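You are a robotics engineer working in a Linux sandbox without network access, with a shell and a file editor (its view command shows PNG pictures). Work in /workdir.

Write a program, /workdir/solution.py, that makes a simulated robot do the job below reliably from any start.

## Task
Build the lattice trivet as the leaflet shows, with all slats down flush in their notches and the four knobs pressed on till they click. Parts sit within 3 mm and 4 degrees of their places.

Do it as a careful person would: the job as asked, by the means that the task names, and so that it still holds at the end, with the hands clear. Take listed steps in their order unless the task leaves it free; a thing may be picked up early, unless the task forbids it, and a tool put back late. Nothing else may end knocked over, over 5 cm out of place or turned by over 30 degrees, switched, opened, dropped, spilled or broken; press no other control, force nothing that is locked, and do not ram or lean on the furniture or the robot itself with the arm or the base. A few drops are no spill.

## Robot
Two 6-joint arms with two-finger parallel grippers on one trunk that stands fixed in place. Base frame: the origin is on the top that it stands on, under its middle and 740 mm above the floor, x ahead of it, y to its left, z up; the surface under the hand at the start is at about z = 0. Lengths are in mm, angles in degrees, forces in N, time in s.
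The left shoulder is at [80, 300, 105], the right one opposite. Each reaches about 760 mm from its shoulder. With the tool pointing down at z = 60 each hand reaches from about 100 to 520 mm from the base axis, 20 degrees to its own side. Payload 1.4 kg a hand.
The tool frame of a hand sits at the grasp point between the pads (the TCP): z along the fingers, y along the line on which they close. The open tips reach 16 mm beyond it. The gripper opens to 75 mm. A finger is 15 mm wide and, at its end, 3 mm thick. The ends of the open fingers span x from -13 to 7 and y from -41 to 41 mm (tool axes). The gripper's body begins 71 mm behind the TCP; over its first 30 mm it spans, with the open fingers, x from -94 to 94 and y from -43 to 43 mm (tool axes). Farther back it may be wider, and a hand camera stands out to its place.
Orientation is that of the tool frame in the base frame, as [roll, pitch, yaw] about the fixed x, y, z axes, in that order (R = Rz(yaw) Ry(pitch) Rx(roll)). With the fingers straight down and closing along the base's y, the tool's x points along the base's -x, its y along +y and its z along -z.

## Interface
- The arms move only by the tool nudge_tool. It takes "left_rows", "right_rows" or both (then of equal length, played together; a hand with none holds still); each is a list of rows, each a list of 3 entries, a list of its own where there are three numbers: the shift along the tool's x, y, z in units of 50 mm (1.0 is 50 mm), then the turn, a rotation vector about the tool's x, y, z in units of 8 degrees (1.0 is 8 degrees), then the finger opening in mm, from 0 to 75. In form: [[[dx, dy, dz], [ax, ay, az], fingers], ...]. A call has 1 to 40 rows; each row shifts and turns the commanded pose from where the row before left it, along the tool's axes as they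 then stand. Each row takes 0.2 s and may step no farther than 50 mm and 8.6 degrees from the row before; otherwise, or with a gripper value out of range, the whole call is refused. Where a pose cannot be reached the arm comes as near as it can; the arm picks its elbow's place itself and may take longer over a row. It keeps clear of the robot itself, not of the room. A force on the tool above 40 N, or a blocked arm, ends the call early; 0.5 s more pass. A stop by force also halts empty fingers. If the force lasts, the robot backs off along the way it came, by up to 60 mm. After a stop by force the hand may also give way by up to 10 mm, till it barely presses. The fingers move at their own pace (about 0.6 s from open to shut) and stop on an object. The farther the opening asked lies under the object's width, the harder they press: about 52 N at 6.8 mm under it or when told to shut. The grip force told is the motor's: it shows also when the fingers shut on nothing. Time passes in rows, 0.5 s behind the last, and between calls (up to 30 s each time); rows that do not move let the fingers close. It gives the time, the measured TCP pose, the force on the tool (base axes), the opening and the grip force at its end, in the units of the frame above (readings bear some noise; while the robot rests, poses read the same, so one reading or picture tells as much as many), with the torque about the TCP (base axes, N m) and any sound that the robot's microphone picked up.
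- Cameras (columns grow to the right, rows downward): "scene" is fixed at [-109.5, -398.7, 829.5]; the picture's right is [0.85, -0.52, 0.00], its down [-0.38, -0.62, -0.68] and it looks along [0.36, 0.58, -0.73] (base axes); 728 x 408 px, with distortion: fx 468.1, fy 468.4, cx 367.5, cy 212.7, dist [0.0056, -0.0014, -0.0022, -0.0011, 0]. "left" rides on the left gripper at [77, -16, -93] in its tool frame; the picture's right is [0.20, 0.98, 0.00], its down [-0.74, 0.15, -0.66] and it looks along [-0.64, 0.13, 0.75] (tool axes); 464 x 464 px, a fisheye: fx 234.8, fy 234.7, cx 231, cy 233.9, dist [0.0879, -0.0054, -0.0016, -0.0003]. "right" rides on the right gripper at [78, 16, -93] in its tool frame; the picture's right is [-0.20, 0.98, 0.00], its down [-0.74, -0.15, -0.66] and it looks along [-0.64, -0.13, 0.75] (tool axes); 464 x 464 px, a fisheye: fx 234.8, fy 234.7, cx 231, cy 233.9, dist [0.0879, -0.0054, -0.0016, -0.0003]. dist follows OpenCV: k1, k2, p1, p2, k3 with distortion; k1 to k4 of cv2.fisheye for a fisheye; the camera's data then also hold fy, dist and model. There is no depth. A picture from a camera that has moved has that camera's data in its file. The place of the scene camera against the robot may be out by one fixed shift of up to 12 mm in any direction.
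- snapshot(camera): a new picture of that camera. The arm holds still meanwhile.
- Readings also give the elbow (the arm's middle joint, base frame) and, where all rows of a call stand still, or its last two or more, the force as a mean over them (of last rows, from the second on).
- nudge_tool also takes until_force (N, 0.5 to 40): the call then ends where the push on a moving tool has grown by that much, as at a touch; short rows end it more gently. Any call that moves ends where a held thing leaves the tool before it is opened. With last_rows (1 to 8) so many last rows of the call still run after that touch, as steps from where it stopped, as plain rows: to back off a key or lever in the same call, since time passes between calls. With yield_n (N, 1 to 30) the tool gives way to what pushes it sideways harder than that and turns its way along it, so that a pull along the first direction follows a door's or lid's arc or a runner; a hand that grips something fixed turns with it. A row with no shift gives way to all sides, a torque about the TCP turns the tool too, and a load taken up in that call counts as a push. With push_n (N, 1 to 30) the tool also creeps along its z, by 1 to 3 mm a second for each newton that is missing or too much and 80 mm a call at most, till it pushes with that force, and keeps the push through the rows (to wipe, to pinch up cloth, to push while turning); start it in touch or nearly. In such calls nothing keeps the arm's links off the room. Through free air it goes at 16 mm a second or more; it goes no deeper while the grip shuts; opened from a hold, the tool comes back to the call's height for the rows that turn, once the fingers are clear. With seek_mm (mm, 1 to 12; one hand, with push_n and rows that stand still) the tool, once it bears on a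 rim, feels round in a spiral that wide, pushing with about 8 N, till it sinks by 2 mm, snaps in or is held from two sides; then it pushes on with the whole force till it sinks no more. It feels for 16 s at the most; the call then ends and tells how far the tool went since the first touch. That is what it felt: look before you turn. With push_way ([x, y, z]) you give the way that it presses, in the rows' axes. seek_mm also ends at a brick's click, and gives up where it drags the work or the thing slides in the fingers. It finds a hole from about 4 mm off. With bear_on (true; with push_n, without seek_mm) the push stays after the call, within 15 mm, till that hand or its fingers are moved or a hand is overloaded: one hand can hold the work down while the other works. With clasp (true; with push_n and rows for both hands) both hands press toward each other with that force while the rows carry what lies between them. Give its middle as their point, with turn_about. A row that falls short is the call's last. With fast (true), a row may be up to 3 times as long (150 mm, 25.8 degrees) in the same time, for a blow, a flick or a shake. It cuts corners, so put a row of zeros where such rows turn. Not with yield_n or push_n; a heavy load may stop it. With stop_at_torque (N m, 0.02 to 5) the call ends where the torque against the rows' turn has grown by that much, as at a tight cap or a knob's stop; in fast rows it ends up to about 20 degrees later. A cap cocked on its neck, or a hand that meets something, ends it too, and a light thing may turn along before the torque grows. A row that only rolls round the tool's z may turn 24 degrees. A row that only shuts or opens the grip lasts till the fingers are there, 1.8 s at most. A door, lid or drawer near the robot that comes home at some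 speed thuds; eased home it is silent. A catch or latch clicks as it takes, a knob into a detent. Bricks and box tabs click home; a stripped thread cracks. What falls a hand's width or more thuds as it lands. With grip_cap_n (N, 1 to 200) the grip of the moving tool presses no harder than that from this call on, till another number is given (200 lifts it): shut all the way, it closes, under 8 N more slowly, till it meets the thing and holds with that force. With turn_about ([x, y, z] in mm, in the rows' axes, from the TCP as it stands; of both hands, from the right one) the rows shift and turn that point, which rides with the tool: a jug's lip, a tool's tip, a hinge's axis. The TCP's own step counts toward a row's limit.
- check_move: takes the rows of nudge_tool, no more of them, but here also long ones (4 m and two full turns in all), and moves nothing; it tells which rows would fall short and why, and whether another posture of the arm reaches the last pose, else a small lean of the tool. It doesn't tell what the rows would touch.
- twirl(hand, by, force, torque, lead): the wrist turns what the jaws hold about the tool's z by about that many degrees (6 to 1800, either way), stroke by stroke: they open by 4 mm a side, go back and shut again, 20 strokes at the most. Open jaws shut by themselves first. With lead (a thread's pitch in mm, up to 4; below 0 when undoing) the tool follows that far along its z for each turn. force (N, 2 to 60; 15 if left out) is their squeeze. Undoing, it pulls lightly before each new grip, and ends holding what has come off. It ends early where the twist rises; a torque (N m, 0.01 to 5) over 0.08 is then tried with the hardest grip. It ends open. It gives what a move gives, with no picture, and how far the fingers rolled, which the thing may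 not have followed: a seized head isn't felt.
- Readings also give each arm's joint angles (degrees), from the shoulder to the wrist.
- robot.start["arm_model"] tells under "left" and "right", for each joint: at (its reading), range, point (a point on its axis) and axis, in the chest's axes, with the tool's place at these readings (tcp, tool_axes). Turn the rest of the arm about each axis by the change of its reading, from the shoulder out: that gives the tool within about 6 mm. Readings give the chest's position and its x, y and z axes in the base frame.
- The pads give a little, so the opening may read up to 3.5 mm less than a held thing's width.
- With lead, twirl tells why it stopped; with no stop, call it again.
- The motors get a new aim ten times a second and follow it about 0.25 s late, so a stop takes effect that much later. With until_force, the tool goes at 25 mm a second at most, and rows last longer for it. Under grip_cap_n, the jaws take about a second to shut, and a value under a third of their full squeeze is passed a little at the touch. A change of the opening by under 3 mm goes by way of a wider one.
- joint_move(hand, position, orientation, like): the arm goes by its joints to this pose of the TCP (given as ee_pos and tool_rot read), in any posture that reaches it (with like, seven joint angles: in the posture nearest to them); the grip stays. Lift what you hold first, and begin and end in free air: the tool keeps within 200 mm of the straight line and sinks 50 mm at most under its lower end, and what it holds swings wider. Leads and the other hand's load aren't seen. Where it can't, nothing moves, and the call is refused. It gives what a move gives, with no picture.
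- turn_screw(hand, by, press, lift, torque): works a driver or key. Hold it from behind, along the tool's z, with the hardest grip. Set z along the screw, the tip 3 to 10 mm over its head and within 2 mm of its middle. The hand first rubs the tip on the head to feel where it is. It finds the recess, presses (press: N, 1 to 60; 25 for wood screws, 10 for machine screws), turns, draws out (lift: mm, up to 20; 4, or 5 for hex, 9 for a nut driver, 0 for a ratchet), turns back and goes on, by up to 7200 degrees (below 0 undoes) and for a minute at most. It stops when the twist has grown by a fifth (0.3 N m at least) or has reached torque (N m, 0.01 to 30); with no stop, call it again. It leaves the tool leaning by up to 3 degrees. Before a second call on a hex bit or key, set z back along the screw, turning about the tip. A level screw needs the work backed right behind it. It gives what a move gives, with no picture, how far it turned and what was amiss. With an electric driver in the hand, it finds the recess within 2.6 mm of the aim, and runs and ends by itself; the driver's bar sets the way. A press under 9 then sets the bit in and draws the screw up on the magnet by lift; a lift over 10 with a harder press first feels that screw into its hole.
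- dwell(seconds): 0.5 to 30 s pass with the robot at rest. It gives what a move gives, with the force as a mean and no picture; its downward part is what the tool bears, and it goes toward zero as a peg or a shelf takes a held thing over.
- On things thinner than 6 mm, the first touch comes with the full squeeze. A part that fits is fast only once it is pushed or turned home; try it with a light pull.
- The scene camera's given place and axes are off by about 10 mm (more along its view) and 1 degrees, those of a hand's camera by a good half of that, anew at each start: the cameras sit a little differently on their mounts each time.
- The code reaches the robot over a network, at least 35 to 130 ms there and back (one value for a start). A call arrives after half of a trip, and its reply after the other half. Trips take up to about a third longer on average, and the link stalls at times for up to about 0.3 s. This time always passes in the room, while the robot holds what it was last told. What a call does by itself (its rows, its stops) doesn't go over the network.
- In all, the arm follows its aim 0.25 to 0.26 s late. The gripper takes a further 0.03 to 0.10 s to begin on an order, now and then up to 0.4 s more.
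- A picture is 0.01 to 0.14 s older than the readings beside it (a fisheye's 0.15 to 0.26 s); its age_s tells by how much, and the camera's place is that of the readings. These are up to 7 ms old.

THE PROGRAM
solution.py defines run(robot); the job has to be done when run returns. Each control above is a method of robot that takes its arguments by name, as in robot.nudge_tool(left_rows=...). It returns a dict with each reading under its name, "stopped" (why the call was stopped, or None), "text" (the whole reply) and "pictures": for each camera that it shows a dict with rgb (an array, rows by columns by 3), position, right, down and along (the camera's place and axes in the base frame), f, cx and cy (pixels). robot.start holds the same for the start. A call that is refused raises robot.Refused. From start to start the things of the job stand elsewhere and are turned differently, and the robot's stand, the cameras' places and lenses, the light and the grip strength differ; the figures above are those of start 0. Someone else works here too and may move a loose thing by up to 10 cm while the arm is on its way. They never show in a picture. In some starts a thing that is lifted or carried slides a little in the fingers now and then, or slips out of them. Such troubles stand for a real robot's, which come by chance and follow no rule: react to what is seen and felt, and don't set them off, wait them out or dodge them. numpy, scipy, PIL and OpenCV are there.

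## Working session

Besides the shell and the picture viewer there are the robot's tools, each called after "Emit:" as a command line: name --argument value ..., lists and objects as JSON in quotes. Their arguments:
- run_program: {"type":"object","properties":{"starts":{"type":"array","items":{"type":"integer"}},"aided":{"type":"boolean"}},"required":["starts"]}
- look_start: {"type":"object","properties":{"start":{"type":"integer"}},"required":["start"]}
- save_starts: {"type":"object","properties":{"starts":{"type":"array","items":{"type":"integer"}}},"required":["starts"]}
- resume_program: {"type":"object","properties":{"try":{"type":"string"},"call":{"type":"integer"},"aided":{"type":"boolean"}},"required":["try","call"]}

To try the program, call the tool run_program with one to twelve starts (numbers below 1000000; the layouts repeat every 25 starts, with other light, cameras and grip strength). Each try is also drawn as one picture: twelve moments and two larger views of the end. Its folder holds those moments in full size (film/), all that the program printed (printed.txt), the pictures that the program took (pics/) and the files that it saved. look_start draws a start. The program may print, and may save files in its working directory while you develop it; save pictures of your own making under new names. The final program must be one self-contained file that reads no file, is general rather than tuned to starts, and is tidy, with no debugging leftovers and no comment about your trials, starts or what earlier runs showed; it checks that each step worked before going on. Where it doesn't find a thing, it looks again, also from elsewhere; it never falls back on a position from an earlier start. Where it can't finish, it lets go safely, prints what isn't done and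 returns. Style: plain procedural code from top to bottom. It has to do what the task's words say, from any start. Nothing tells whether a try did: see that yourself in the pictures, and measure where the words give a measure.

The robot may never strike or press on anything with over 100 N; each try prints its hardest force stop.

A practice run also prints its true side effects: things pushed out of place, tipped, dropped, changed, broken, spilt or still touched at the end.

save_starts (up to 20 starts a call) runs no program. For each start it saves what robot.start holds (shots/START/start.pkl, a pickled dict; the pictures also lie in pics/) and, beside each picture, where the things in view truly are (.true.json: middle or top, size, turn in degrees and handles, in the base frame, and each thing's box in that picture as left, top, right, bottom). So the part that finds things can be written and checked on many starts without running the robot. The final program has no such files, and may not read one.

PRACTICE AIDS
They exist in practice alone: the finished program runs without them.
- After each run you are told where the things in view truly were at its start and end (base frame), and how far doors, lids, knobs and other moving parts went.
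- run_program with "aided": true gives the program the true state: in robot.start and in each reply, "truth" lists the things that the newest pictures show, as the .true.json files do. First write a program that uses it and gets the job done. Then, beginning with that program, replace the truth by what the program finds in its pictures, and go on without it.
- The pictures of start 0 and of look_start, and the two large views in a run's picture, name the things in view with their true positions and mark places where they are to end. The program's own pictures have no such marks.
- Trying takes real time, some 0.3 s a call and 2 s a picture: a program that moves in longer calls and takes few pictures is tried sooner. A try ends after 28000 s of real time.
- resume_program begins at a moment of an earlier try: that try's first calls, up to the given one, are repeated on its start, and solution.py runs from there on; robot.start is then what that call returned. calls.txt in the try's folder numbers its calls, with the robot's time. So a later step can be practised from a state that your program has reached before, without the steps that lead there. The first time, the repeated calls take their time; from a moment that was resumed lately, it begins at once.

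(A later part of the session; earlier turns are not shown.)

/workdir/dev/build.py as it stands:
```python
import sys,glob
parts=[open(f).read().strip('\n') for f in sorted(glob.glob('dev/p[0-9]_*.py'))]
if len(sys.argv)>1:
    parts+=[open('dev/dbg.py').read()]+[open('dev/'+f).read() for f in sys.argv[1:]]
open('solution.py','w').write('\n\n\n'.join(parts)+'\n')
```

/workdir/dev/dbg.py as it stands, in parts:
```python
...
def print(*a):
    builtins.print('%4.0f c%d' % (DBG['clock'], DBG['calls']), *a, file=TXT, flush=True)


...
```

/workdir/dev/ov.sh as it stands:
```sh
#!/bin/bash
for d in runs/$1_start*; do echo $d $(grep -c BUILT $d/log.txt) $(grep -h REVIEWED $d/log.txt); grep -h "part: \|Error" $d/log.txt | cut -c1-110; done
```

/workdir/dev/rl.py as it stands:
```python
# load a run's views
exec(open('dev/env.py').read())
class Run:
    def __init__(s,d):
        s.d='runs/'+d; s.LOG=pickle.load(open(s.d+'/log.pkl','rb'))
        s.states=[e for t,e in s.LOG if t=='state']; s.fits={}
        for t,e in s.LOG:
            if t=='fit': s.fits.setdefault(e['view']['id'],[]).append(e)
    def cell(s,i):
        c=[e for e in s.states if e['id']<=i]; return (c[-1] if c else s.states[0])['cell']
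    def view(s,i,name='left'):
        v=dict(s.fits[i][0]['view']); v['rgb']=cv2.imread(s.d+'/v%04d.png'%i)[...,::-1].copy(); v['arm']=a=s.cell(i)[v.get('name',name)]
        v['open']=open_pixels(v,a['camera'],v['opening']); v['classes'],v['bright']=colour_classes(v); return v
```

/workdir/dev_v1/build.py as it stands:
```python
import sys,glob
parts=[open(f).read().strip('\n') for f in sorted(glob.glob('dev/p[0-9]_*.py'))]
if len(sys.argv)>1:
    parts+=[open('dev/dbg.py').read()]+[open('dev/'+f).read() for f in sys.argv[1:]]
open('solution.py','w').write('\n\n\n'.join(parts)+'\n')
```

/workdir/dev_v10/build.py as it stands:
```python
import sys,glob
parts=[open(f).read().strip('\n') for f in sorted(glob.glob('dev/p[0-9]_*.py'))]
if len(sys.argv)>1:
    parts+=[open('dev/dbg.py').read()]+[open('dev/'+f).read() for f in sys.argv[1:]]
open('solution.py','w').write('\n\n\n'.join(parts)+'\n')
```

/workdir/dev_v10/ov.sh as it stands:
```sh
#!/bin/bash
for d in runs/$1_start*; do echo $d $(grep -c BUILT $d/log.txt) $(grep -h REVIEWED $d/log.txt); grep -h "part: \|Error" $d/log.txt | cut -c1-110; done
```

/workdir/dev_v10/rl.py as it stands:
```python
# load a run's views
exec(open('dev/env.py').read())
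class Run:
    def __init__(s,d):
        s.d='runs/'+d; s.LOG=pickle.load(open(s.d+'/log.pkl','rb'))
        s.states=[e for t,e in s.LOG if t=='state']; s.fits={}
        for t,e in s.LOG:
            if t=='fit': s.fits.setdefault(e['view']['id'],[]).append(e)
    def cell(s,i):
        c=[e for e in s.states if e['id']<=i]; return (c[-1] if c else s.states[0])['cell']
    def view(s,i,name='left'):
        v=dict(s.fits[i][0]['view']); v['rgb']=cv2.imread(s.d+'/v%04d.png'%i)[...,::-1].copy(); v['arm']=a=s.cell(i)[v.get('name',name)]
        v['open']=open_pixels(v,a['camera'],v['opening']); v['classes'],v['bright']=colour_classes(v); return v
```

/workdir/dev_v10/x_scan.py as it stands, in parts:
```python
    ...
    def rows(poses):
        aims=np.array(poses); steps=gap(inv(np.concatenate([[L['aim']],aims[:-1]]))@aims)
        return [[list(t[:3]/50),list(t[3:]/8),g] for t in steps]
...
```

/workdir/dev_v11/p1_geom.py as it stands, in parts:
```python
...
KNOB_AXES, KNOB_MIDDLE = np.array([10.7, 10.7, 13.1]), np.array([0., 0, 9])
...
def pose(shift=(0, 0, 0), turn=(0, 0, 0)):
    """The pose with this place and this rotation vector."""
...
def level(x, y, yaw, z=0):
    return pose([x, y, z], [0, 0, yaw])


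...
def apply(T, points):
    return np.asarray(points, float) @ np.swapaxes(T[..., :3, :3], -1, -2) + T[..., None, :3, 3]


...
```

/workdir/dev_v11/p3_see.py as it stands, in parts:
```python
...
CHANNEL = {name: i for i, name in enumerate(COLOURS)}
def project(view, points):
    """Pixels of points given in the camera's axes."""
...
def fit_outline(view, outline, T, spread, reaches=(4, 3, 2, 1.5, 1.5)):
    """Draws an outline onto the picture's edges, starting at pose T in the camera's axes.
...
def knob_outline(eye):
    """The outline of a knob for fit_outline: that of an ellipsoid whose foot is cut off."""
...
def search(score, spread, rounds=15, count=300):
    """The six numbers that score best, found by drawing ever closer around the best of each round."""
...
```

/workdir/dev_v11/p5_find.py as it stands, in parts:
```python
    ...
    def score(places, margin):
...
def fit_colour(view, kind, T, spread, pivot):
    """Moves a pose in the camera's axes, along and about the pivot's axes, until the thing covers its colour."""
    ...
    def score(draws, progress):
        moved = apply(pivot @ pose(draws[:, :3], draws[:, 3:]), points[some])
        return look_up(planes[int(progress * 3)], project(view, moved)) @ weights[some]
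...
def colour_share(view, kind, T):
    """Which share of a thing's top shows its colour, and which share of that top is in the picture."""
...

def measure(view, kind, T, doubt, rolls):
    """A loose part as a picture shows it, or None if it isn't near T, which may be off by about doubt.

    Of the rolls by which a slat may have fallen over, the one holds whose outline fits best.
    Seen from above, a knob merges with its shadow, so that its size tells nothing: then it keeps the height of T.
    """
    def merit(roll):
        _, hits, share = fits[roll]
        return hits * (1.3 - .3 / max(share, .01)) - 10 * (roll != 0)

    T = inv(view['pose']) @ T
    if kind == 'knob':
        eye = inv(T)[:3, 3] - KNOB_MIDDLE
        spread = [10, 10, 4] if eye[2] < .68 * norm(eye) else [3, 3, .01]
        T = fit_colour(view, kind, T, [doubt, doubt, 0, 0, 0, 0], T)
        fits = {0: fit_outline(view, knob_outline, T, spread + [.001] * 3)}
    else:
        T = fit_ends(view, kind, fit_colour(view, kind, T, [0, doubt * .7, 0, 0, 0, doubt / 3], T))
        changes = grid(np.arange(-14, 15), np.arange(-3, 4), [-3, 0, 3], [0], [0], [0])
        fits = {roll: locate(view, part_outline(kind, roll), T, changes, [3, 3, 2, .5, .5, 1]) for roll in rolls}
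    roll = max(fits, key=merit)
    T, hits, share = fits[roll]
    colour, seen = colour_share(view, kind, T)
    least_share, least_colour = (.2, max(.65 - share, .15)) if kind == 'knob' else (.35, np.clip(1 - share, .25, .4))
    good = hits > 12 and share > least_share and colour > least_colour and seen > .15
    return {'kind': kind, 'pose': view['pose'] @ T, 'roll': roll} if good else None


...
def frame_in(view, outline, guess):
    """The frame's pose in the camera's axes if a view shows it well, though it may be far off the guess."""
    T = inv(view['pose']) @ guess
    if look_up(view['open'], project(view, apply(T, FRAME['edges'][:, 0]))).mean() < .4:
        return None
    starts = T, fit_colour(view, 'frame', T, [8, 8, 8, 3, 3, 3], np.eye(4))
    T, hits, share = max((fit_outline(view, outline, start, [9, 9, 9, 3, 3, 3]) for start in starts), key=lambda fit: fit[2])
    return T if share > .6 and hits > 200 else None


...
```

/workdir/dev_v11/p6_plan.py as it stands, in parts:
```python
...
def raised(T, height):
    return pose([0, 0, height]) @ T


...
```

```bash
cd /workdir; export OMP_NUM_THREADS=1 OPENBLAS_NUM_THREADS=1; python3 dev/build.py; cp solution.py sol_clean_v11.py; dev/ov.sh 038 | cut -c1-220; sed -n 18,28p dev/near.py; grep -h PLACED runs/038*/log.txt | grep -v True | head
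```

```text
runs/038_start711 13 769 c430 REVIEWED 13
runs/038_start713 13 798 c462 REVIEWED 13
runs/038_start801 13 853 c484 REVIEWED 13
runs/038_start802 13 810 c464 REVIEWED 13
 456 c271 red part: the move was cut short: stopped in row 12 (left hand): the held thing left the tool; the c
runs/038_start804 13 830 c477 REVIEWED 13
runs/038_start805 13 855 c459 REVIEWED 13
runs/038_start816 13 873 c491 REVIEWED 13
 657 c382 knob part: the knob part has gone
runs/038_start818 13 879 c476 REVIEWED 13
 499 c278 red part: the move was cut short: stopped in row 11 (right hand): the held thing left the tool; the 
 551 c304 red part: the other hand did not get hold of the slat
runs/038_start820 13 855 c478 REVIEWED 13
runs/038_start822 13 729 c429 REVIEWED 13
  64 c36 long part: the long part has gone
 186 c113 long part: no long part is in sight and within reach
 378 c230 pale part: the move was cut short: stopped in row 9 (left hand): the held thing left the tool; the c
runs/038_start823 13 798 c470 REVIEWED 13
 534 c328 red part: the move was cut short: stopped in row 10 (left hand): the held thing left the tool; the c
runs/038_start824 13 1025 c612 REVIEWED 13
 873 c526 knob part: the knob part has gone
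 882 c533 knob part: the knob part has gone
 892 c540 knob part: the knob part has gone
        if t=='MISS': miss+=1
        if t in('HEIGHT','PRESSED'):
            W['line-up'].append((-miss,at)); miss=0
        if t=='PRESSED': C['clicked'][w[3]]+=1
        if t=='PRESSED' and w[3]=='False': W['no click'].append((0,at))
        if t=='PLACED' and '[' in l:
            m=num(l[l.index('['):]); W['placed height'].append((-round(m[2]+abs(m[4])*np.radians(125 if w[3]=='long' else 100),1),at))
        if t=='PLACED' and '[' not in l: W['placed none'].append((0,at))
        if t=='move':
            F=num(l[l.index('F ['):l.index(' w ')]); W['force'].append((-round(np.linalg.norm(F)),at))
        if t=='EVENED': W['evened'].append((-round(abs(float(w[3])),1),at))
 663 c359 PLACED red (False, -2.45)
 485 c284 PLACED red (False, -2.72)
 465 c284 PLACED pale (False, 1.36)
 662 c410 PLACED red (False, 0.58)
```

```bash
cd /workdir; grep PLACED runs/038*/log.txt | grep -v True; awk '$1>=850 && $1<=990' runs/038_start824/log.txt | grep -v "move \|parts\|fit v.*n2[0-9][0-9][0-9] \|fit v.*n3[0-9][0-9][0-9] " | cut -c1-170 | head -70
```

```text
runs/038_start818/log.txt: 663 c359 PLACED red (False, -2.45)
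runs/038_start820/log.txt: 485 c284 PLACED red (False, -2.72)
runs/038_start824/log.txt: 465 c284 PLACED pale (False, 1.36)
runs/038_start824/log.txt: 662 c410 PLACED red (False, 0.58)
 851 c514       fit v514 n59 hits 20 share 0.77 [-0.31 -0.07 -0.    0.   -0.   -0.  ]
 851 c514       fit v514 n59 hits 20 share 0.77 [ 0.57 -0.08 -0.    0.   -0.   -0.  ]
 851 c514    LOAD [ -0.72   0.06  21.99   0.07 -15.25  -0.08]
 851 c514   MISS [ 1.39 -2.15 11.47 -0.14 -0.08 -0.11] frame (364,171,45) load [ -0.72   0.06  21.99   0.07 -15.25  -0.08]
 854 c516       fit v516 n59 hits 19 share 0.73 [ 0.04 -0.08 -0.    0.   -0.   -0.  ]
 854 c516       fit v516 n59 hits 19 share 0.73 [ 0.55 -0.08 -0.    0.   -0.   -0.  ]
 854 c516    LOAD [ -0.76   0.06  21.99   0.07 -15.25  -0.08]
 854 c516   MISS [-0.14  0.74 11.89 -0.16  0.32  0.11] frame (364,171,45) load [ -0.76   0.06  21.99   0.07 -15.25  -0.08]
 858 c517    TEXT ['heard: snap']
 858 c518       fit v518 n59 hits 19 share 0.76 [ 0.29 -0.12  0.    0.    0.    0.  ]
 858 c518       fit v518 n59 hits 19 share 0.76 [ 0.29 -0.12  0.    0.    0.    0.  ]
 858 c518    LOAD [ -1.05   0.1   21.99   0.07 -15.25  -0.08]
 858 c518   MISS [-0.96 -0.47  1.29 -0.45  0.38  0.  ] frame (364,171,45) load [ -1.05   0.1   21.99   0.07 -15.25  -0.08]
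 858 c518   HEIGHT [-0.96 -0.47  1.29]
 858 c518   HEIGHT [-0.96 -0.47  1.29]
 858 c518   HEIGHT [-0.96 -0.47  1.29]
 858 c518   HEIGHT [-0.96 -0.47  1.29]
 858 c518   PRESSED True
 858 c518   HEIGHT [-0.93 -0.53  1.08]
 861 c520    fingers left 37.1
 864 c521 BUILT knob
 864 c521 PLAN knob left (720,318,0) x2/l-48 cost 56 False cpu 0.1
 870 c524       fit v524 n56 hits 46 share 0.82 [ 1.83 -0.45 -1.44 -0.   -0.   -0.  ]
 870 c524       colour knob 0.92 seen 1.00
 870 c524   SEEN knob (0, '(723,315,-0)', np.float64(-1.4)) [0]
 870 c524 PLAN knob left (723,315,-0) x2/l-48 cost 31 False cpu 0.1
 873 c526       fit v526 n54 hits 14 share 0.26 [-0.23  0.12  1.08  0.   -0.   -0.  ]
 873 c526       colour knob 0.64 seen 1.00
 873 c526   SEEN knob (0, '(688,310,-0)', np.float64(-0.4)) [0]
 873 c526 take TROUBLE the knob part has gone
 873 c526 knob part: the knob part has gone
 876 c528 PLAN knob left (722,318,24) x2/l-51 cost 63 False cpu 0.1
 880 c531       fit v531 n55 hits 43 share 0.78 [ 0.78 -0.19 -0.52 -0.   -0.   -0.  ]
 880 c531       colour knob 0.83 seen 1.00
 880 c531   SEEN knob (0, '(725,315,-0)', np.float64(-0.5)) [0]
 880 c531 PLAN knob left (725,315,24) x2/l-51 cost 39 False cpu 0.1
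 882 c533       fit v533 n54 hits 9 share 0.17 [ 3.68 -0.04  1.1  -0.    0.   -0.  ]
 882 c533       colour knob 0.57 seen 1.00
 882 c533   SEEN knob None [0]
 882 c533 take TROUBLE the knob part has gone
 882 c533 knob part: the knob part has gone
 885 c535 PLAN knob left (722,318,-24) x2/l-51 cost 65 False cpu 0.1
 889 c538       fit v538 n55 hits 41 share 0.75 [ 1.25 -1.01 -0.78  0.   -0.   -0.  ]
 889 c538       colour knob 0.97 seen 1.00
 889 c538   SEEN knob (0, '(725,314,-0)', np.float64(-0.8)) [0]
 889 c538 PLAN knob left (725,314,-24) x2/l-51 cost 40 False cpu 0.1
 892 c540       fit v540 n53 hits 9 share 0.17 [-1.61  1.38 -1.3   0.   -0.    0.  ]
 892 c540       colour knob 0.90 seen 1.00
 892 c540   SEEN knob None [0]
 892 c540 take TROUBLE the knob part has gone
 892 c540 knob part: the knob part has gone
 932 c566 KNOWN left [ 0.07 -0.08 -0.24  1.86  1.34 -2.26 -0.07 -0.19 -0.02] cam [-0.16  0.96  0.49 -0.19 -0.06 -0.3 ] frame (364,174,45) leaflet (462,44,-46) cpu 5.3
 932 c566 PLAN knob left (725,320,0) x2/l-48 cost 77 False cpu 0.1
 943 c569       fit v569 n56 hits 47 share 0.84 [ 1.37 -0.45 -1.04 -0.   -0.   -0.  ]
 943 c569       colour knob 0.94 seen 1.00
 943 c569   SEEN knob (0, '(723,316,-0)', np.float64(-1.0)) [0]
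 943 c569 PLAN knob left (723,316,-0) x2/l-48 cost 46 False cpu 0.1
 946 c571       fit v571 n54 hits 40 share 0.74 [-3.92 -1.15  0.75  0.   -0.   -0.  ]
 946 c571       colour knob 0.91 seen 1.00
 946 c571   SEEN knob (0, '(724,315,-0)', np.float64(-0.3)) [0]
 950 c573    fingers left 20.0
 950 c573 TAKEN knob 20.0 [ 0.19 -0.05 -0.54  0.2  -0.03 -0.21]
 957 c577       fit v577 n53 hits 1 share 0.06 [ 0.31 -0.12  0.    0.    0.   -0.  ]
 957 c577       fit v577 n53 hits 6 share 0.32 [ 0.2  -0.12  0.    0.    0.   -0.  ]
 957 c577 see_load TROUBLE the part is not in the fingers as it should be
 965 c580    fingers left 37.2
 968 c581 PUT
 968 c581 PLAN knob left (502,322,-96) x4/l0 cost 3 True cpu 0.1
 973 c584       fit v584 n72 hits 62 share 0.86 [ 0.55 -0.28 -0.   -0.    0.    0.  ]
 973 c584       colour knob 0.90 seen 1.00
```

```bash
cd /workdir; export OMP_NUM_THREADS=1 OPENBLAS_NUM_THREADS=1; python3 - <<'E'
exec(open('dev/rl.py').read())
r=Run('038_start824'); rows=[]
for i in (524,526,533,540,571):
    v=r.view(i); f=r.fits[i][-1]; T=f['T']
    im=v['rgb'][...,::-1].copy(); k=cv2.cvtColor((v['classes'][...,CHANNEL['knob']]*255).astype(np.uint8),cv2.COLOR_GRAY2BGR)
    out=[]
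    for x in (im,k):
        x=cv2.resize(x[150:330,140:320],None,fx=2,fy=2,interpolation=cv2.INTER_CUBIC)
        for p in project(v,apply(T,knob_outline(inv(T)[:3,3])[0])): cv2.circle(x,tuple(((p-[140,150])*2+.5).round().astype(int)),0,(0,0,255),-1)
        out.append(x)
    rows.append(np.vstack(out))
cv2.imwrite('dev/a.png',np.hstack(rows))
E
grep -n "def colour_classes" -A32 dev/p3_see.py; grep -n "def search" -A18 dev/p3_see.py
```

```text
131:def colour_classes(view):
132-    """For each pixel, how well it matches each of COLOURS, and how much brighter it is than the table.
133-
134-    Glare bleaches a pale slat or a knob to the table's hue, but it stays brighter than what lies on both sides of it.
135-    """
136-    light = np.log(blurred(view['rgb'], .6) + 4)
137-    hue = light[..., ::2] - light[..., 1:2]
138-    table = (view['open'] > 0) & (hue[..., 0] < .2) & (hue[..., 1] < -.1) & (light[..., 1] > 3.5)
139-    if table.sum() < 200:
140-        return np.zeros(hue.shape[:2] + (len(COLOURS),), np.float32), light[..., 1] * 0
141-    table &= hue[..., 1] < np.percentile(hue[table][:, 1], 15) + .1
142-    hue = hue - np.median(hue[table], 0)
143-    misses = [(((hue - middle) / [across, .1]) ** 2).sum(-1) / 2 for *middle, across in COLOURS.values()]
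144-    match = np.exp(-np.stack(misses, -1)) * view['open'][..., None]
145-    bright = light[..., 1] - np.median(light[..., 1][table])
146-    ridge = cv2.morphologyEx(light[..., 2], cv2.MORPH_TOPHAT, np.ones((33, 33)))
147-    red = view['rgb'][..., 0]
148-    bleached = (ridge > .1) & ((bright > .2) & ((hue[..., 0] > .08) | (red > 215)) | (red > 248))
149-    classes = match / (match.sum(-1, keepdims=True) + .02)
150-    classes[bleached] += classes[bleached, :1] * [-1, 1, 1, 0, 0, 0]
151-    return classes.astype(np.float32), bright
152-
153-
154-def pixels_and_normals(view, T, points, ways):
155-    pixels = project(view, apply(T, points))
156-    along = project(view, apply(T, points + ways)) - pixels
157-    length = norm(along, axis=-1, keepdims=True) + 1e-9
158-    return pixels, along[..., ::-1] * [-1, 1] / length, length[..., 0]
159-
160-
161-def nearest_edges(image, pixels, normals, reach):
162-    """How far along each normal the best colour edge lies, and how strong it is."""
163-    offsets = np.arange(-reach - 1, reach + 1.01, .5)
256:def search(score, spread, rounds=15, count=300):
257-    """The six numbers that score best, found by drawing ever closer around the best of each round."""
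258-    random = np.random.default_rng(0)
259-    mean, cover = np.zeros(6), np.diag(np.square(spread, dtype=float))
260-    for done in range(rounds):
261-        draws = random.multivariate_normal(mean, cover, count)
262-        best = draws[np.argsort(-score(draws, done / rounds))[:count // 10]]
263-        cover = .7 * (best - mean).T @ (best - mean) / len(best) + .3 * cover
264-        mean = best.mean(0)
265-    return mean
266-
267-
268-def camera_on_hand(arm, views):
269-    """Where the hand's camera truly sits, from the open fingers, which stay put while the room goes by."""
270-    view = dict(views[0], rgb=np.mean([view['rgb'] for view in views], 0))
271-    view['open'] = open_pixels(view)
272-    outline = outline_of(finger_shape(75), spacing=1)
273-    shifts = grid(np.arange(-20, 21, 1.3), np.arange(-13, 14, 1.3), np.arange(-22, 21, 2))
274-    T = best_on_edges(view, outline_of(finger_shape(75), spacing=4), inv(arm['given camera']) @ pose(shifts))
```

View /workdir/dev/a.png

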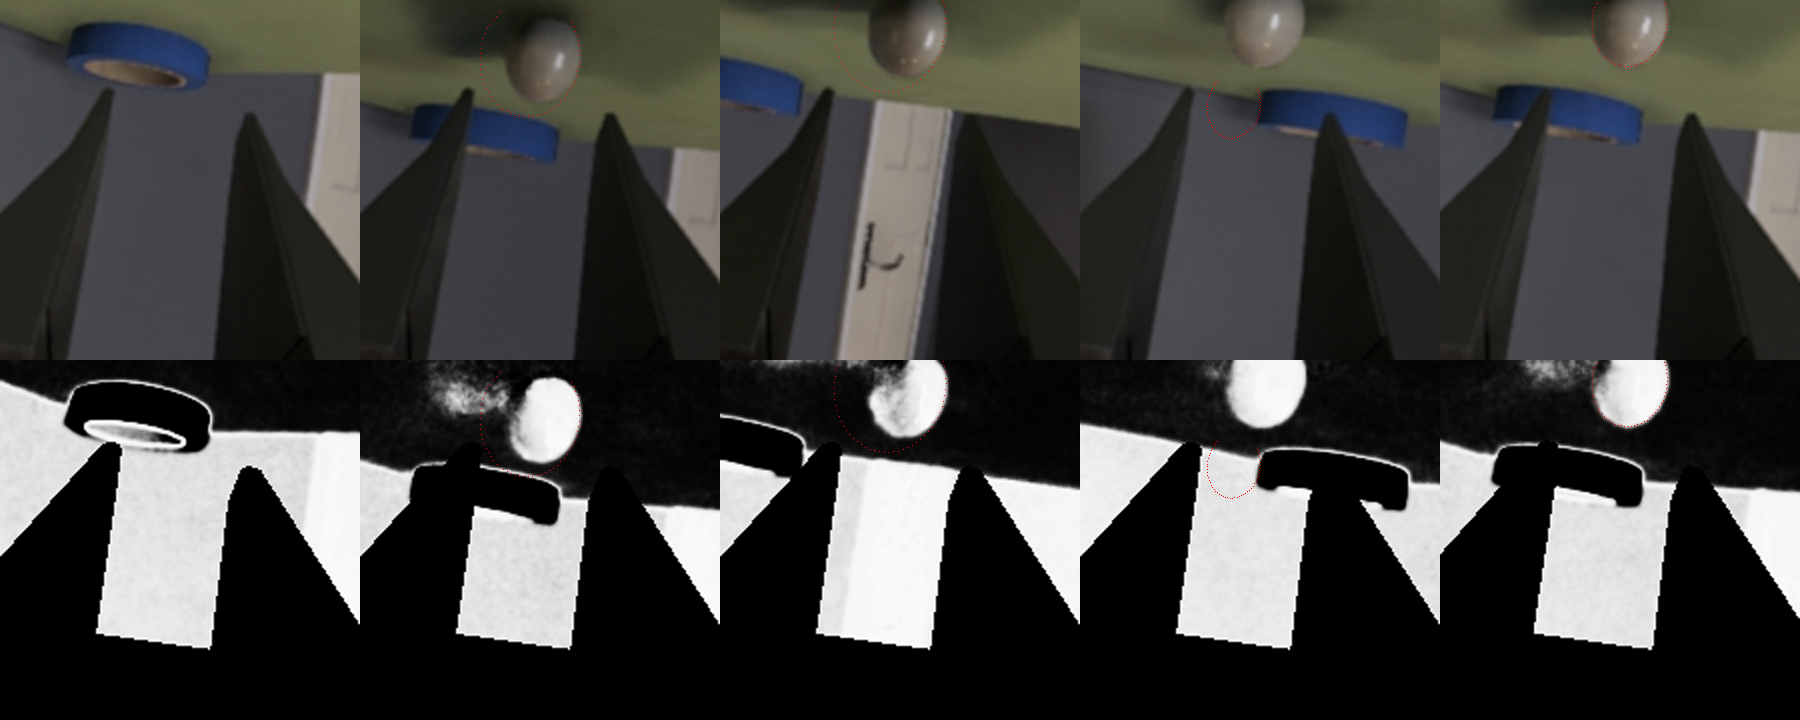

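```bash
cd /workdir; export OMP_NUM_THREADS=1 OPENBLAS_NUM_THREADS=1; grep -n "def fit_outline" -A34 dev/p3_see.py; cat > dev/t74.py <<'E'
exec(open('dev/rl.py').read())
import re,glob
out=[]
for d in sorted(glob.glob('runs/03[4678]_*')):
    try: r=Run(d[5:])
    except Exception: continue
    last=None; vid=None; prevline=''
    lines=open(d+'/log.txt').read().split('\n')
    for l in lines:
        m=re.search(r'fit v(\d+)',l)
        if m: vid=int(m[1])
        m=re.search(r'PLAN knob left \((-?\d+),(-?\d+)',l)
        if m: prior=level(int(m[1]),int(m[2]),0)
        if 'SEEN knob' in l:
            f=r.fits[vid][-1]; W=f['view']['pose']@f['T']
            close=norm(f['T'][:3,3])<175 and last is not None and norm(last[:2,3]-prior[:2,3])<1.5
            if close: prior=last
            view=r.view(vid); T=inv(view['pose'])@prior
            eye=inv(T)[:3,3]-KNOB_MIDDLE; flat=eye[2]<.68*norm(eye)
            if close and not flat: T=inv(view['pose'])@raised(prior,W[2,3]-prior[2,3])
            sp=([10,10,4] if flat else [3,3,.01])+[.001]*3; doubt=3 if close else 6
            a=fit_outline(view,knob_outline,fit_colour(view,'knob',T,[doubt,doubt,0,0,0,0],T),sp)
            b=fit_outline(view,knob_outline,T,sp)
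            out.append((d[5:],vid,close,flat,a[2],b[2],norm(a[0][:3,3]-T[:3,3]),norm(b[0][:3,3]-T[:3,3]),norm(a[0][:3,3]-b[0][:3,3]),colour_share(view,'knob',a[0])[0],colour_share(view,'knob',b[0])[0]))
            last=W if 'None' not in l else None
print(len(out),sum(o[2] for o in out),sum(o[3] for o in out))
for o in out:
    if o[5]>o[4] and o[8]>1 or o[4]<.4: print(*o[:4],np.round(o[4:],2))
E
time python3 dev/t74.py
```

```text
181:def fit_outline(view, outline, T, spread, reaches=(4, 3, 2, 1.5, 1.5)):
182-    """Draws an outline onto the picture's edges, starting at pose T in the camera's axes.
183-
184-    outline(eye) gives the points that are in sight and their directions. spread tells how far the pose may be off
185-    along and about its own axes. Returns the pose and how many points, and which share of them, lie on an edge.
186-    """
187-    image, change = blurred(view['rgb'], .6), np.zeros(6)
188-    for reach in reaches:
189-        now = T @ pose(change[:3], change[3:])
190-        points, ways = outline(inv(now)[:3, 3])
191-        pixels, normals, length = pixels_and_normals(view, now, points, ways)
192-        usable = (look_up(view['open'], pixels) > .99) & (length > .2)
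193-        if usable.sum() < 8:
194-            return now, 0, 0
195-        points, pixels, normals = points[usable], pixels[usable], normals[usable]
196-        offsets, strength = nearest_edges(image, pixels, normals, reach)
197-        weights = np.clip((strength - 4) / 16, 0, 1) * np.where(crowded(pixels, normals), .02, 1)
198-        probes = change + np.eye(6) * .01
199-        moved = project(view, apply(T @ pose(probes[:, :3], probes[:, 3:]), points))
200-        J, step = ((moved - pixels) * normals).sum(-1).T / .01, np.zeros(6)
201-        prior = np.diag(1 / np.square(spread))
202-        for _ in range(6):
203-            trust = weights / (1 + ((J @ step - offsets) / (reach / 4)) ** 2)
204-            step = np.linalg.solve((J.T * trust) @ J + prior, (J.T * trust) @ offsets - prior @ change)
205-        change = change + step
206-    hits = (abs(J @ step - offsets) < .7) & (strength > 5.6)
207-    return T @ pose(change[:3], change[3:]), hits.sum(), hits.mean()
208-
209-
210-def outline_of(shape, cover=None, spacing=2):
211-    """The outline of a shape for fit_outline; cover is a further shape that hides parts of it."""
212-    points, ways = edge_points(shape['edges'], spacing)
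213-    boxes = joined([shape, cover])['boxes'] if cover else shape['boxes']
214-
215-    @cache
487 231 89
034_start522 449 False False [0.38 0.19 7.14 1.99 5.26 0.84 0.85]
036_start603 365 True False [0.4  0.72 2.26 1.34 2.77 0.65 0.57]
036_start624 372 False False [0.38 0.21 2.8  1.33 1.56 0.81 0.81]
037_start702 443 True False [0.39 0.29 2.7  1.17 1.59 0.85 0.86]
037_start713 652 False True [ 0.72  0.91 29.05  8.06 35.25  0.96  0.93]
037_start713 657 False True [0.76 0.83 4.27 5.92 2.39 0.93 0.92]
037_start716 351 False False [0.35 0.28 3.12 1.84 1.34 0.94 0.95]
037_start722 309 False False [0.29 0.38 1.67 0.27 1.93 0.91 0.93]
037_start722 332 False False [0.46 0.49 2.89 2.9  3.5  0.83 0.91]
037_start724 299 True False [ 0.    0.   19.47  0.04 19.49  0.02  0.01]
038_start801 389 False False [0.36 0.32 2.66 1.23 1.43 0.88 0.89]
038_start816 382 True False [0.29 0.26 2.08 1.46 0.66 0.04 0.04]
038_start816 467 False False [0.49 0.6  3.57 2.28 2.54 0.63 0.53]
038_start820 371 False False [ 0.39  0.15 11.15  1.42 10.07  0.91  0.45]
038_start822 308 False False [0.35 0.39 4.95 1.19 4.53 0.83 0.95]
038_start822 312 True False [0.44 0.74 2.49 2.33 2.54 0.8  0.69]
038_start823 407 False False [0.35 0.26 5.36 1.63 4.94 0.69 0.77]
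038_start824 459 False False [ 0.    0.   36.89  0.04 36.93  0.08  0.02]
038_start824 526 True True [ 0.26  0.11 35.6   1.09 35.7   0.64  0.48]
038_start824 533 True True [ 0.19  0.15 42.43  5.73 48.1   0.56  0.37]
038_start824 540 False True [ 0.19  0.06 50.8   0.78 51.    0.9   0.25]
real	0m49.698s
user	0m46.477s
sys	0m0.591s
```

```bash
cd /workdir; export OMP_NUM_THREADS=1 OPENBLAS_NUM_THREADS=1; grep -n "search(" dev/p*.py; python3 - <<'E'
s=open('dev/t74.py').read()
s=s.replace("import re,glob","""import re,glob
old_search=search
def new_search(score, spread, rounds=15, count=300):
    random = np.random.default_rng(0)
    mean, cover = np.zeros(6), np.diag(np.square(spread, dtype=float))
    for done in range(rounds):
        draws = random.multivariate_normal(mean, cover, count).clip(-K*np.array(spread),K*np.array(spread))
        best = draws[np.argsort(-score(draws, done / rounds))[:count // 10]]
        cover = .7 * (best - mean).T @ (best - mean) / len(best) + .3 * cover
        mean = best.mean(0)
    return mean
K=float(sys.argv[1]); Z=float(sys.argv[2])
""")
s=s.replace("            b=fit_outline(view,knob_outline,T,sp)","""            search=new_search; b=fit_outline(view,knob_outline,fit_colour(view,'knob',T,[doubt,doubt,Z*flat,0,0,0],T),sp); search=old_search""")
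s=s.replace("close=norm(f['T'][:3,3])<175 and","close=norm(prior[:3,3]-f['view']['pose'][:3,3])<175 and")
s=s.replace("if o[5]>o[4] and o[8]>1 or o[4]<.4:","if o[8]>1.5 or o[3] and o[4]<.4:")
open('dev/t75.py','w').write(s)
E
python3 dev/t75.py 4 0 > /tmp/o1 & python3 dev/t75.py 4 2 > /tmp/o2; wait; cat /tmp/o1 /tmp/o2
```

```text
dev/p3_see.py:256:def search(score, spread, rounds=15, count=300):
dev/p5_find.py:227:    change = search(score, spread, count=35 * np.count_nonzero(spread))
487 232 89
037_start713 652 True True [ 0.68  0.72 28.48 26.87  1.63  0.96  0.96]
037_start724 299 True False [ 0.    0.   19.47 16.97  3.13  0.02  0.02]
038_start824 459 False False [ 0.    0.   36.89 24.43 12.97  0.08  0.07]
038_start824 526 True True [ 0.26  0.25 35.6   9.12 27.65  0.64  0.91]
038_start824 533 True True [ 0.19  0.15 42.43 13.17 30.    0.56  0.75]
038_start824 540 True True [ 0.17  0.2  56.12 18.12 40.74  0.9   0.73]
487 232 89
034_start522 497 False True [ 0.78  0.86 17.3  20.76  3.61  0.97  0.97]
034_start523 451 True True [0.75 0.71 1.84 4.23 2.86 0.89 0.91]
036_start601 488 False True [ 0.64  0.59  6.1  14.92 10.55  0.97  0.97]
036_start601 490 True True [ 0.74  0.68  3.31 20.89 20.82  0.97  0.97]
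036_start602 391 False True [ 0.88  0.55  1.81 13.83 13.17  0.93  0.95]
036_start604 457 False True [ 0.91  0.93  9.17 10.88  1.94  0.95  0.95]
036_start624 451 False True [ 0.86  0.96  9.17 10.38  2.13  0.93  0.94]
037_start601 460 False True [ 0.91  0.58  2.82 19.7  17.09  0.98  0.98]
037_start601 462 True True [ 0.81  0.57  0.9  13.65 13.37  0.97  0.97]
037_start704 384 False True [0.97 0.93 2.04 3.15 2.53 0.88 0.89]
037_start704 386 True True [0.73 0.71 0.93 3.3  2.45 0.88 0.89]
037_start704 427 False True [0.84 0.84 6.75 8.47 1.98 0.97 0.97]
037_start713 601 False True [0.88 0.79 4.55 5.69 2.26 0.93 0.94]
037_start713 603 True True [ 0.75  0.52  4.19 24.9  29.07  0.93  0.96]
037_start713 650 False True [ 0.63  0.46  7.45 26.71 20.03  0.95  0.97]
037_start713 652 True True [ 0.68  0.92 28.48  7.55 34.55  0.96  0.93]
037_start713 657 False True [ 0.76  0.56  4.27 12.66 14.54  0.93  0.96]
037_start716 377 False True [0.9  0.98 5.9  7.63 1.78 0.83 0.83]
037_start720 376 False True [0.86 0.86 6.5  8.44 2.03 0.96 0.96]
037_start720 414 False True [0.95 0.96 5.97 7.89 2.24 0.9  0.91]
037_start723 475 False True [0.93 0.95 5.36 7.01 1.85 0.85 0.86]
037_start723 477 True True [0.82 0.75 0.54 2.88 2.75 0.76 0.78]
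037_start724 299 True False [ 0.    0.   19.47 16.97  3.13  0.02  0.02]
037_start724 352 False True [0.9  0.91 3.65 5.33 2.16 0.92 0.92]
037_start724 392 False True [0.86 0.73 4.74 9.62 5.35 0.91 0.92]
038_start713 342 False True [0.97 0.93 6.54 8.37 2.18 0.92 0.92]
038_start713 344 True True [0.78 0.78 1.79 1.44 1.57 0.91 0.91]
038_start713 380 False True [0.93 0.91 1.69 3.38 2.17 0.92 0.93]
038_start713 382 True True [0.76 0.82 2.08 1.68 1.67 0.92 0.92]
038_start713 419 False True [ 0.75  0.69  6.72 18.37 12.56  0.94  0.96]
038_start804 398 False True [0.93 0.95 4.65 6.53 2.02 0.82 0.83]
038_start804 435 False True [ 0.84  0.84  8.7  10.24  1.68  0.97  0.97]
038_start804 437 True True [ 0.77  0.72  1.8  15.26 15.    0.97  0.98]
038_start816 414 False True [0.88 0.9  2.72 4.43 1.79 0.84 0.84]
038_start820 396 False True [ 0.84  0.89 11.16 13.18  2.25  0.97  0.97]
038_start820 436 False True [ 0.77  0.86 10.75 12.86  2.34  0.91  0.91]
038_start824 459 False False [ 0.    0.   36.89 24.43 12.97  0.08  0.07]
038_start824 464 True True [ 0.69  0.48  2.39  8.73 10.13  0.89  0.91]
038_start824 524 False True [0.82 0.71 4.36 7.54 3.99 0.92 0.93]
038_start824 526 True True [ 0.26  0.74 35.6   9.86 33.87  0.64  0.91]
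038_start824 531 False True [0.78 0.78 4.33 5.17 2.   0.83 0.84]
038_start824 533 True True [ 0.19  0.87 42.43 11.25 38.57  0.56  0.78]
038_start824 538 False True [ 0.75  0.55  5.17 17.71 13.43  0.97  0.98]
038_start824 540 True True [ 0.17  0.19 56.12 15.58 45.87  0.9   0.9 ]
038_start824 569 False True [0.84 0.64 4.84 6.84 7.2  0.94 0.95]
```

```bash
cd /workdir; export OMP_NUM_THREADS=1 OPENBLAS_NUM_THREADS=1; python3 - <<'E'
s=open('dev/t74.py').read()
s=s.replace("            b=fit_outline(view,knob_outline,T,sp)","""            if not flat: last=W if 'None' not in l else None; continue
            b=max([a]+[fit_outline(view,knob_outline,fit_colour(view,'knob',T,*x),sp) for x in eval(sys.argv[1])],key=lambda f:f[2])""")
s=s.replace("close=norm(f['T'][:3,3])<175 and","close=norm(prior[:3,3]-f['view']['pose'][:3,3])<175 and")
s=s.replace("if o[5]>o[4] and o[8]>1 or o[4]<.4:","if o[8]>3 or o[5]<.62:")
open('dev/t75.py','w').write(s)
E
python3 dev/t75.py "[([doubt,doubt,2,0,0,0],T)]" > /tmp/o1 & python3 dev/t75.py "[([doubt,doubt,0,0,0,0],pose(T[:3,3]))]" > /tmp/o2; wait; cat /tmp/o1 /tmp/o2
```

```text
89 45 89
034_start522 497 False True [ 0.78  0.88 17.3  21.54  4.42  0.97  0.97]
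036_start601 488 False True [ 0.64  0.79  6.1  27.27 23.32  0.97  0.98]
037_start713 652 True True [ 0.68  0.92 28.48  7.59 34.59  0.96  0.93]
038_start820 396 False True [ 0.84  0.95 11.16 14.33  3.5   0.97  0.97]
038_start824 526 True True [ 0.26  0.49 35.6  30.76 63.72  0.64  0.95]
038_start824 533 True True [ 0.19  0.87 42.43 11.1  39.08  0.56  0.78]
038_start824 540 True True [ 0.17  0.19 56.12 39.91 16.9   0.9   0.9 ]
89 45 89
037_start713 652 True True [ 0.68  0.91 28.48  8.1  35.23  0.96  0.93]
037_start713 657 False True [0.76 0.83 4.27 6.44 3.02 0.93 0.92]
038_start824 526 True True [ 0.26  0.74 35.6   9.8  34.35  0.64  0.91]
038_start824 533 True True [ 0.19  0.85 42.43 11.12 38.97  0.56  0.78]
038_start824 540 True True [ 0.17  0.17 56.12 56.12  0.    0.9   0.9 ]
```

```bash
cd /workdir; python3 - <<'E'
import sys; sys.path.insert(0,'/workdir/dev'); from ed import *
sub('p5_find.py',
('''        spread = [10, 10, 4] if eye[2] < .68 * norm(eye) else [3, 3, .01]
        T = fit_colour(view, kind, T, [doubt, doubt, 0, 0, 0, 0], T)
        fits = {0: fit_outline(view, knob_outline, T, spread + [.001] * 3)}
''','''        spread, pivots = ([10, 10, 4], [T, pose(T[:3, 3])]) if eye[2] < .68 * norm(eye) else ([3, 3, .01], [T])
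        starts = [fit_colour(view, kind, T, [doubt, doubt, 0, 0, 0, 0], pivot) for pivot in pivots]
        fits = {0: best_fit(view, knob_outline, starts, spread + [.001] * 3)}
'''),
('''def measure(view''','''def best_fit(view, outline, starts, spread):
    return max((fit_outline(view, outline, start, spread) for start in starts), key=lambda fit: fit[2])


def measure(view'''),
('''max((fit_outline(view, outline, start, [9, 9, 9, 3, 3, 3]) for start in starts), key=lambda fit: fit[2])''','''best_fit(view, outline, starts, [9, 9, 9, 3, 3, 3])'''))
E
awk '$1>=495 && $1<=705' runs/038_start818/log.txt | grep -v "move \|parts\|fit v\|colour\|KEYS\|HEIGHT\| LOAD" | cut -c1-150 | head -70
```

```text
 496 c276    fingers right 11.3
 496 c276 TAKEN red 11.3 [-2.06  0.    0.54 -0.   -0.5   0.  ]
 498 c277    STOP stopped in row 11 (right hand): the held thing left the tool; the commanded pose is now the measured one
 498 c277    TEXT ['stopped in row 11 (right hand): the held thing left the tool; the commanded pose is now the measured one']
 501 c279    fingers right 27.9
 501 c280 PLAN red right (170,-248,0) x40/l4 cost 41 False cpu 0.1
 504 c283   SEEN red (90, '(172,-246,-0)', np.float64(-2.6)) [0, 90, 180, 270]
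 504 c283 PLAN red right (172,-246,-0) x80/l-4 cost -20 False cpu 0.1
 507 c286   SEEN red (90, '(173,-246,-0)', np.float64(-2.8)) [0, 90, 180, 270]
 507 c286 PLAN red right (173,-246,-0) x80/l4 cost -21 False cpu 0.1
 511 c288   SEEN red (90, '(171,-245,-0)', np.float64(-0.8)) [90, 270]
 516 c290    fingers right 19.0
 516 c290 TAKEN red 19.0 [ 1.14 -0.    0.5   0.    0.05  0.  ]
 521 c293   HANGS [81.09 -0.52 22.42  0.23 15.37  0.1 ]
 521 c293 MEET [171.9  -84.64 117.39] [ 0.5   0.59 -0.64] [ 326.64 -102.98  132.51] [ 0.06 -0.73 -0.68]
 541 c300    fingers left 0.1
 543 c301    fingers left 50.6
 551 c304 hand_over TROUBLE the other hand did not get hold of the slat
 551 c304 red part: the other hand did not get hold of the slat
 555 c307 MEET [227.79  96.83 225.77] [ 0.26  0.52 -0.81] [379.08 111.39 186.21] [ 0.18 -0.79 -0.59]
 571 c313    fingers left 11.5
 572 c314    fingers right 49.7
 582 c317 HANDED to left 11.5
 596 c323    fingers left 28.2
 600 c324 PUT
 600 c324 PUT
 600 c324 PLAN red left (380,138,-88) x-35/l0 cost 2 True cpu 0.0
 603 c327   SEEN red (0, '(383,141,94)', np.float64(-1.6)) [0, 90, 180, 270]
 603 c327 PLAN red left (383,141,-86) x-35/l0 cost -24 True cpu 0.0
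 607 c329   SEEN red (0, '(382,140,-86)', np.float64(-1.4)) [0]
 612 c331    fingers left 11.3
 612 c331 TAKEN red 11.3 [-0.89 -0.    0.93  0.    0.09  0.  ]
 614 c333   HANGS [-39.02  -0.25  28.09   0.08  -0.65   0.43]
 621 c337   MISS [ 2.62  2.99 57.93 -0.09  0.24  0.38] frame (237,124,-86) load [-38.97  -0.46  29.16   0.26  -0.98   0.2 ]
 624 c339   MISS [-3.2  -1.03 20.85  0.42  0.25 -0.72] frame (238,124,-86) load [-38.98  -0.53  29.65   0.1   -0.79   0.32]
 628 c341   MISS [-1.59  0.53 22.4   0.31  0.13  0.16] frame (238,125,-86) load [-39.06  -0.59  29.82   0.16  -0.53   0.31]
 631 c343   MISS [-1.91  0.85 21.5   0.38  0.19 -0.1 ] frame (238,125,-86) load [-39.03  -0.55  29.79   0.16  -0.42   0.33]
 635 c345   MISS [-0.85 -0.07 24.74  0.07 -0.39  0.13] frame (237,125,-86) load [-39.1   -0.62  30.     0.16  -0.23   0.32]
 640 c348   MISS [-2.57  0.31  7.7   0.25  1.08  0.09] frame (238,125,-86) load [-38.85  -0.43  29.27   0.17  -0.89   0.2 ]
 658 c355    fingers left 27.9
 663 c359 PLACED red (False, -2.45)
 671 c363    fingers left 11.2
 671 c363 TAKEN red 11.2 [-1.99 -0.    0.2   0.   -0.21  0.  ]
 674 c365   HANGS [-38.84  -0.33  27.97   0.18   0.35   0.24]
 678 c369   MISS [-0.7  -1.25 56.69  0.52  0.26  0.08] frame (238,125,-86) load [-38.88  -0.35  28.14   0.19   0.24   0.22]
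 682 c371   MISS [-0.07 -0.15 23.89 -0.04  0.47  0.06] frame (237,124,-86) load [-38.96  -0.44  28.63   0.1    0.11   0.27]
 687 c374   MISS [-0.06  0.01 -1.53  0.15  0.13 -0.08] frame (237,124,-86) load [-38.96  -0.44  28.63   0.1    0.11   0.27]
 689 c375    fingers left 28.2
 695 c379 PLACED red (True, -0.06)
 695 c379 BUILT red
 695 c379 PLAN knob left (392,280,6) x4/l0 cost 1 True cpu 0.4
 700 c382   SEEN knob (0, '(393,279,0)', np.float64(-0.0)) [0]
 700 c382 PLAN knob left (393,279,6) x4/l0 cost -25 True cpu 0.4
```

```bash
cd /workdir; for f in $(grep -l "HANDED\|did not get hold" runs/0*/log.txt); do echo $f; grep -A12 "HANDED" $f | grep "HANDED\| LOAD" | head -2 | cut -c1-110; grep "part: the other hand" $f | cut -c1-80; done; sed -n '/ 521 c293 MEET/,/ 582 c317/p' runs/038_start818/log.txt | grep "move\|LOAD" | cut -c1-130; grep -c "left the tool; the commanded pose is now the measured one$" runs/03[4678]*/log.txt | grep -v ":0" | wc -l
```

```text
runs/022_start203/log.txt
 194 c90 HANDED to right 11.4
runs/022_start205/log.txt
 187 c85 HANDED to right 11.0
runs/022_start213/log.txt
 172 c82 HANDED to right 11.2
runs/022_start223/log.txt
 175 c85 HANDED to right 11.2
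runs/023_start225/log.txt
 144 c73 HANDED to right 10.7
 171 c83 HANDED to left 11.2
runs/023_start226/log.txt
 147 c73 HANDED to right 10.9
runs/023_start227/log.txt
 134 c72 HANDED to right 19.0
 156 c82 HANDED to left 18.6
runs/023_start229/log.txt
 139 c72 HANDED to right 19.1
 165 c82 HANDED to left 19.0
runs/023_start230/log.txt
 147 c75 HANDED to right 0.1
 172 c85 HANDED to left 0.1
runs/023_start231/log.txt
 141 c72 HANDED to right 19.0
 166 c82 HANDED to left 19.0
runs/023_start232/log.txt
 136 c72 HANDED to right 19.0
 160 c82 HANDED to left 19.2
runs/023_start238/log.txt
 139 c69 HANDED to right 18.9
 164 c79 HANDED to left 0.0
runs/023_start241/log.txt
 138 c72 HANDED to right 11.1
runs/023_start245/log.txt
 136 c69 HANDED to right 18.9
 157 c79 HANDED to left 18.9
runs/023_start248/log.txt
 139 c72 HANDED to right 11.5
 166 c82 HANDED to left 11.3
 235 c111 red part: the other hand did not get hold of the slat
runs/024_start250/log.txt
 157 c72 HANDED to right 19.3
 181 c82 HANDED to left 19.4
runs/024_start251/log.txt
 161 c72 HANDED to right 11.2
 190 c82 HANDED to left 11.4
runs/024_start255/log.txt
 165 c73 HANDED to right 18.8
 191 c83 HANDED to left 19.1
 273 c112 long part: the other hand did not get hold of the slat
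runs/024_start257/log.txt
 162 c72 HANDED to right 19.5
 188 c82 HANDED to left 19.0
runs/024_start258/log.txt
 158 c72 HANDED to right 18.5
runs/024_start259/log.txt
 158 c72 HANDED to right 19.2
 182 c82 HANDED to left 19.0
runs/024_start263/log.txt
runs/024_start266/log.txt
 158 c72 HANDED to right 19.1
 183 c82 HANDED to left 19.0
runs/024_start269/log.txt
runs/024_start272/log.txt
 158 c72 HANDED to right 19.1
 184 c82 HANDED to left 19.0
runs/024_start273/log.txt
 157 c72 HANDED to right 11.3
 241 c103 HANDED to right 11.5
runs/024_start274/log.txt
 158 c67 HANDED to right 19.1
 182 c77 HANDED to left 19.3
runs/025_start247/log.txt
 181 c72 HANDED to right 11.2
 216 c83 HANDED to left 11.1
runs/025_start248/log.txt
 174 c72 HANDED to right 19.2
 205 c85 HANDED to left 19.1
runs/025_start258/log.txt
 177 c72 HANDED to right 19.3
 223 c86 HANDED to left 19.1
runs/025_start263/log.txt
 171 c69 HANDED to right 11.5
 200 c79 HANDED to left 11.3
runs/025_start269/log.txt
 173 c72 HANDED to right 11.2
 285 c109 HANDED to right 11.0
runs/027_start319/log.txt
 558 c284 HANDED to right 11.5
 564 c287    LOAD [76.41 -0.24 14.91  0.26  6.87  0.51]
runs/038_start818/log.txt
 582 c317 HANDED to left 11.5
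 588 c320    LOAD [ -75.99    0.16   15.92  -25.79   -0.41 -178.08]
 551 c304 red part: the other hand did not get hold of the slat
 531 c296    move 38 z117 miss [-0.74 -0.64 -0.01 -0.21  0.08  0.26] F [-0.4, -0.9, 0.4] w 18.9
 536 c298    move 17 z170 miss [ 3.1   4.43  0.07  0.77 -0.22  0.42] F [-0.8, 1.0, -0.6] w 49.7
 540 c299    move 10 z132 miss [ 2.62  4.56  6.55  0.04 -0.33  0.56] F [-0.8, 0.5, 1.2] w 49.7
 546 c302    move 7 z170 miss [ 4.82  1.84 -0.91  0.39 -0.09  0.24] F [2.4, -2.3, 1.2] w 50.3
 551 c304    move 17 z376 miss [-0.36  1.24  4.52 -0.08 -1.37  0.19] F [-0.2, 0.6, 0.8] w 50.3
 555 c306    move 11 z90 miss [-1.24 -4.93 -1.72 -1.11  0.45 -0.17] F [-0.2, -1.5, -0.3] w 18.9
 555 c307    LOAD [82.94  0.27 23.1  -0.02 24.24  0.56]
 559 c309    move 10 z226 miss [-0.7  -1.64 -1.69 -0.3   0.19 -0.05] F [-0.5, -0.8, -0.6] w 18.9
 566 c311    move 25 z216 miss [ 4.69  2.62  0.81  0.16 -0.56  0.57] F [1.0, -1.0, -1.3] w 50.3
 569 c312    move 10 z184 miss [ 4.31  0.81  3.74 -0.1  -1.12  0.17] F [2.5, -0.6, 1.8] w 50.3
 575 c315    move 7 z270 miss [-0.89 -2.84 -4.03 -1.1   0.2  -0.19] F [-0.3, -0.3, 1.0] w 49.7
 582 c317    move 28 z376 miss [-4.32  0.45  1.6   0.26 -0.39 -0.24] F [-0.5, -0.4, 3.2] w 49.7
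6
```

```bash
cd /workdir; for r in 022_start203 024_start255 025_start247; do echo == $r; sed -n '/^def hand_over/,/^def /p' runs/$r/solution.py | grep -n "see_load\|snapshot\|takes =\|look" ; done; sed -n '/MEET/,/HANDED/p' runs/025_start2*/log.txt | grep "LOAD\|MEET" | cut -c1-100 | head -20
```

```text
== 022_start203
6:    takes = giver['pose'] @ inv(gives) @ takes
23:def look_closely(cell, arm, part):
== 024_start255
6:    takes = giver['pose'] @ inv(gives) @ takes
23:def look_closely(cell, arm, part):
== 025_start247
6:    takes = giver['pose'] @ inv(gives) @ takes
23:def look_closely(cell, arm, part):
 151 c62 MEET [247.25 -49.65 235.93] [ 0.03 -1.    0.04] [145.08 -74.28 290.48] [ 0.1   0.99 -0.1 ]
 181 c72 MEET [352.13 -44.68 201.42] [ 0.98  0.18 -0.1 ] [347.72 116.36 206.38] [ 0.9  -0.43 -0.11]
 274 c105 MEET [286.53 -56.59 215.9 ] [-0.04 -1.    0.07] [145.08 -74.28 290.48] [ 0.1   0.99 -0.1 ]
 306 c115 MEET [352.13 -44.68 201.42] [ 0.98  0.18 -0.1 ] [347.72 116.36 206.38] [ 0.9  -0.43 -0.11]
 145 c62 MEET [235.9   67.98 181.7 ] [ 0.09 -0.89 -0.45] [275.59   7.05 275.48] [ 0.8   0.33 -0.5 ]
 179 c75 MEET [377.48  24.05 123.14] [ 0.41  0.6  -0.69] [302.32 166.37 141.14] [ 0.69 -0.02 -0.72]
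 257 c107 MEET [375.11 -43.14 144.55] [ 0.74 -0.67 -0.06] [ 287.48 -186.06  142.14] [ 0.27  0.44 -0.
 147 c62 MEET [236.9   67.11 184.5 ] [ 0.1  -0.9  -0.43] [275.59   7.05 275.48] [ 0.8   0.33 -0.5 ]
 186 c75 MEET [ 389.87 -138.17  185.36] [ 0.57  0.59 -0.58] [335.89  12.02 212.96] [ 0.75 -0.06 -0.6
 272 c105 MEET [311.81 114.69 237.06] [ 0.88 -0.18 -0.45] [268.15 -13.55 141.63] [-0.22  0.67 -0.71]
 304 c118 MEET [ 369.29 -206.33  133.73] [ 0.93  0.26 -0.27] [370.06 -71.69 220.74] [ 0.85 -0.16 -0.
 139 c59 MEET [323.59  47.4  252.26] [ 0.16 -0.99  0.04] [211.42   5.11 245.68] [-0.07  1.   -0.03]
 171 c69 MEET [341.55 -97.57 192.03] [ 0.86  0.17 -0.49] [342.33  66.8  214.69] [ 0.75 -0.41 -0.51]
 260 c101 MEET [345.11  20.09 249.48] [ 0.02 -1.    0.07] [182.54 -13.29 219.31] [ 0.09  0.99 -0.05]
 291 c111 MEET [341.83 -98.27 191.77] [ 0.84  0.26 -0.47] [342.33  66.8  214.69] [ 0.75 -0.41 -0.51]
 144 c62 MEET [178.72  71.33 232.61] [ 0.3  -0.95 -0.05] [271.14  80.04 313.76] [-0.18  0.97  0.15]
 253 c99 MEET [304.36 -58.42 206.56] [-0.05 -1.    0.08] [122.9  -74.31 302.02] [ 0.1   0.99 -0.1 ]
 285 c109 MEET [415.08 -31.13 243.27] [ 0.62  0.16 -0.77] [297.89 106.86 138.86] [ 0.8  -0.07 -0.59]
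```

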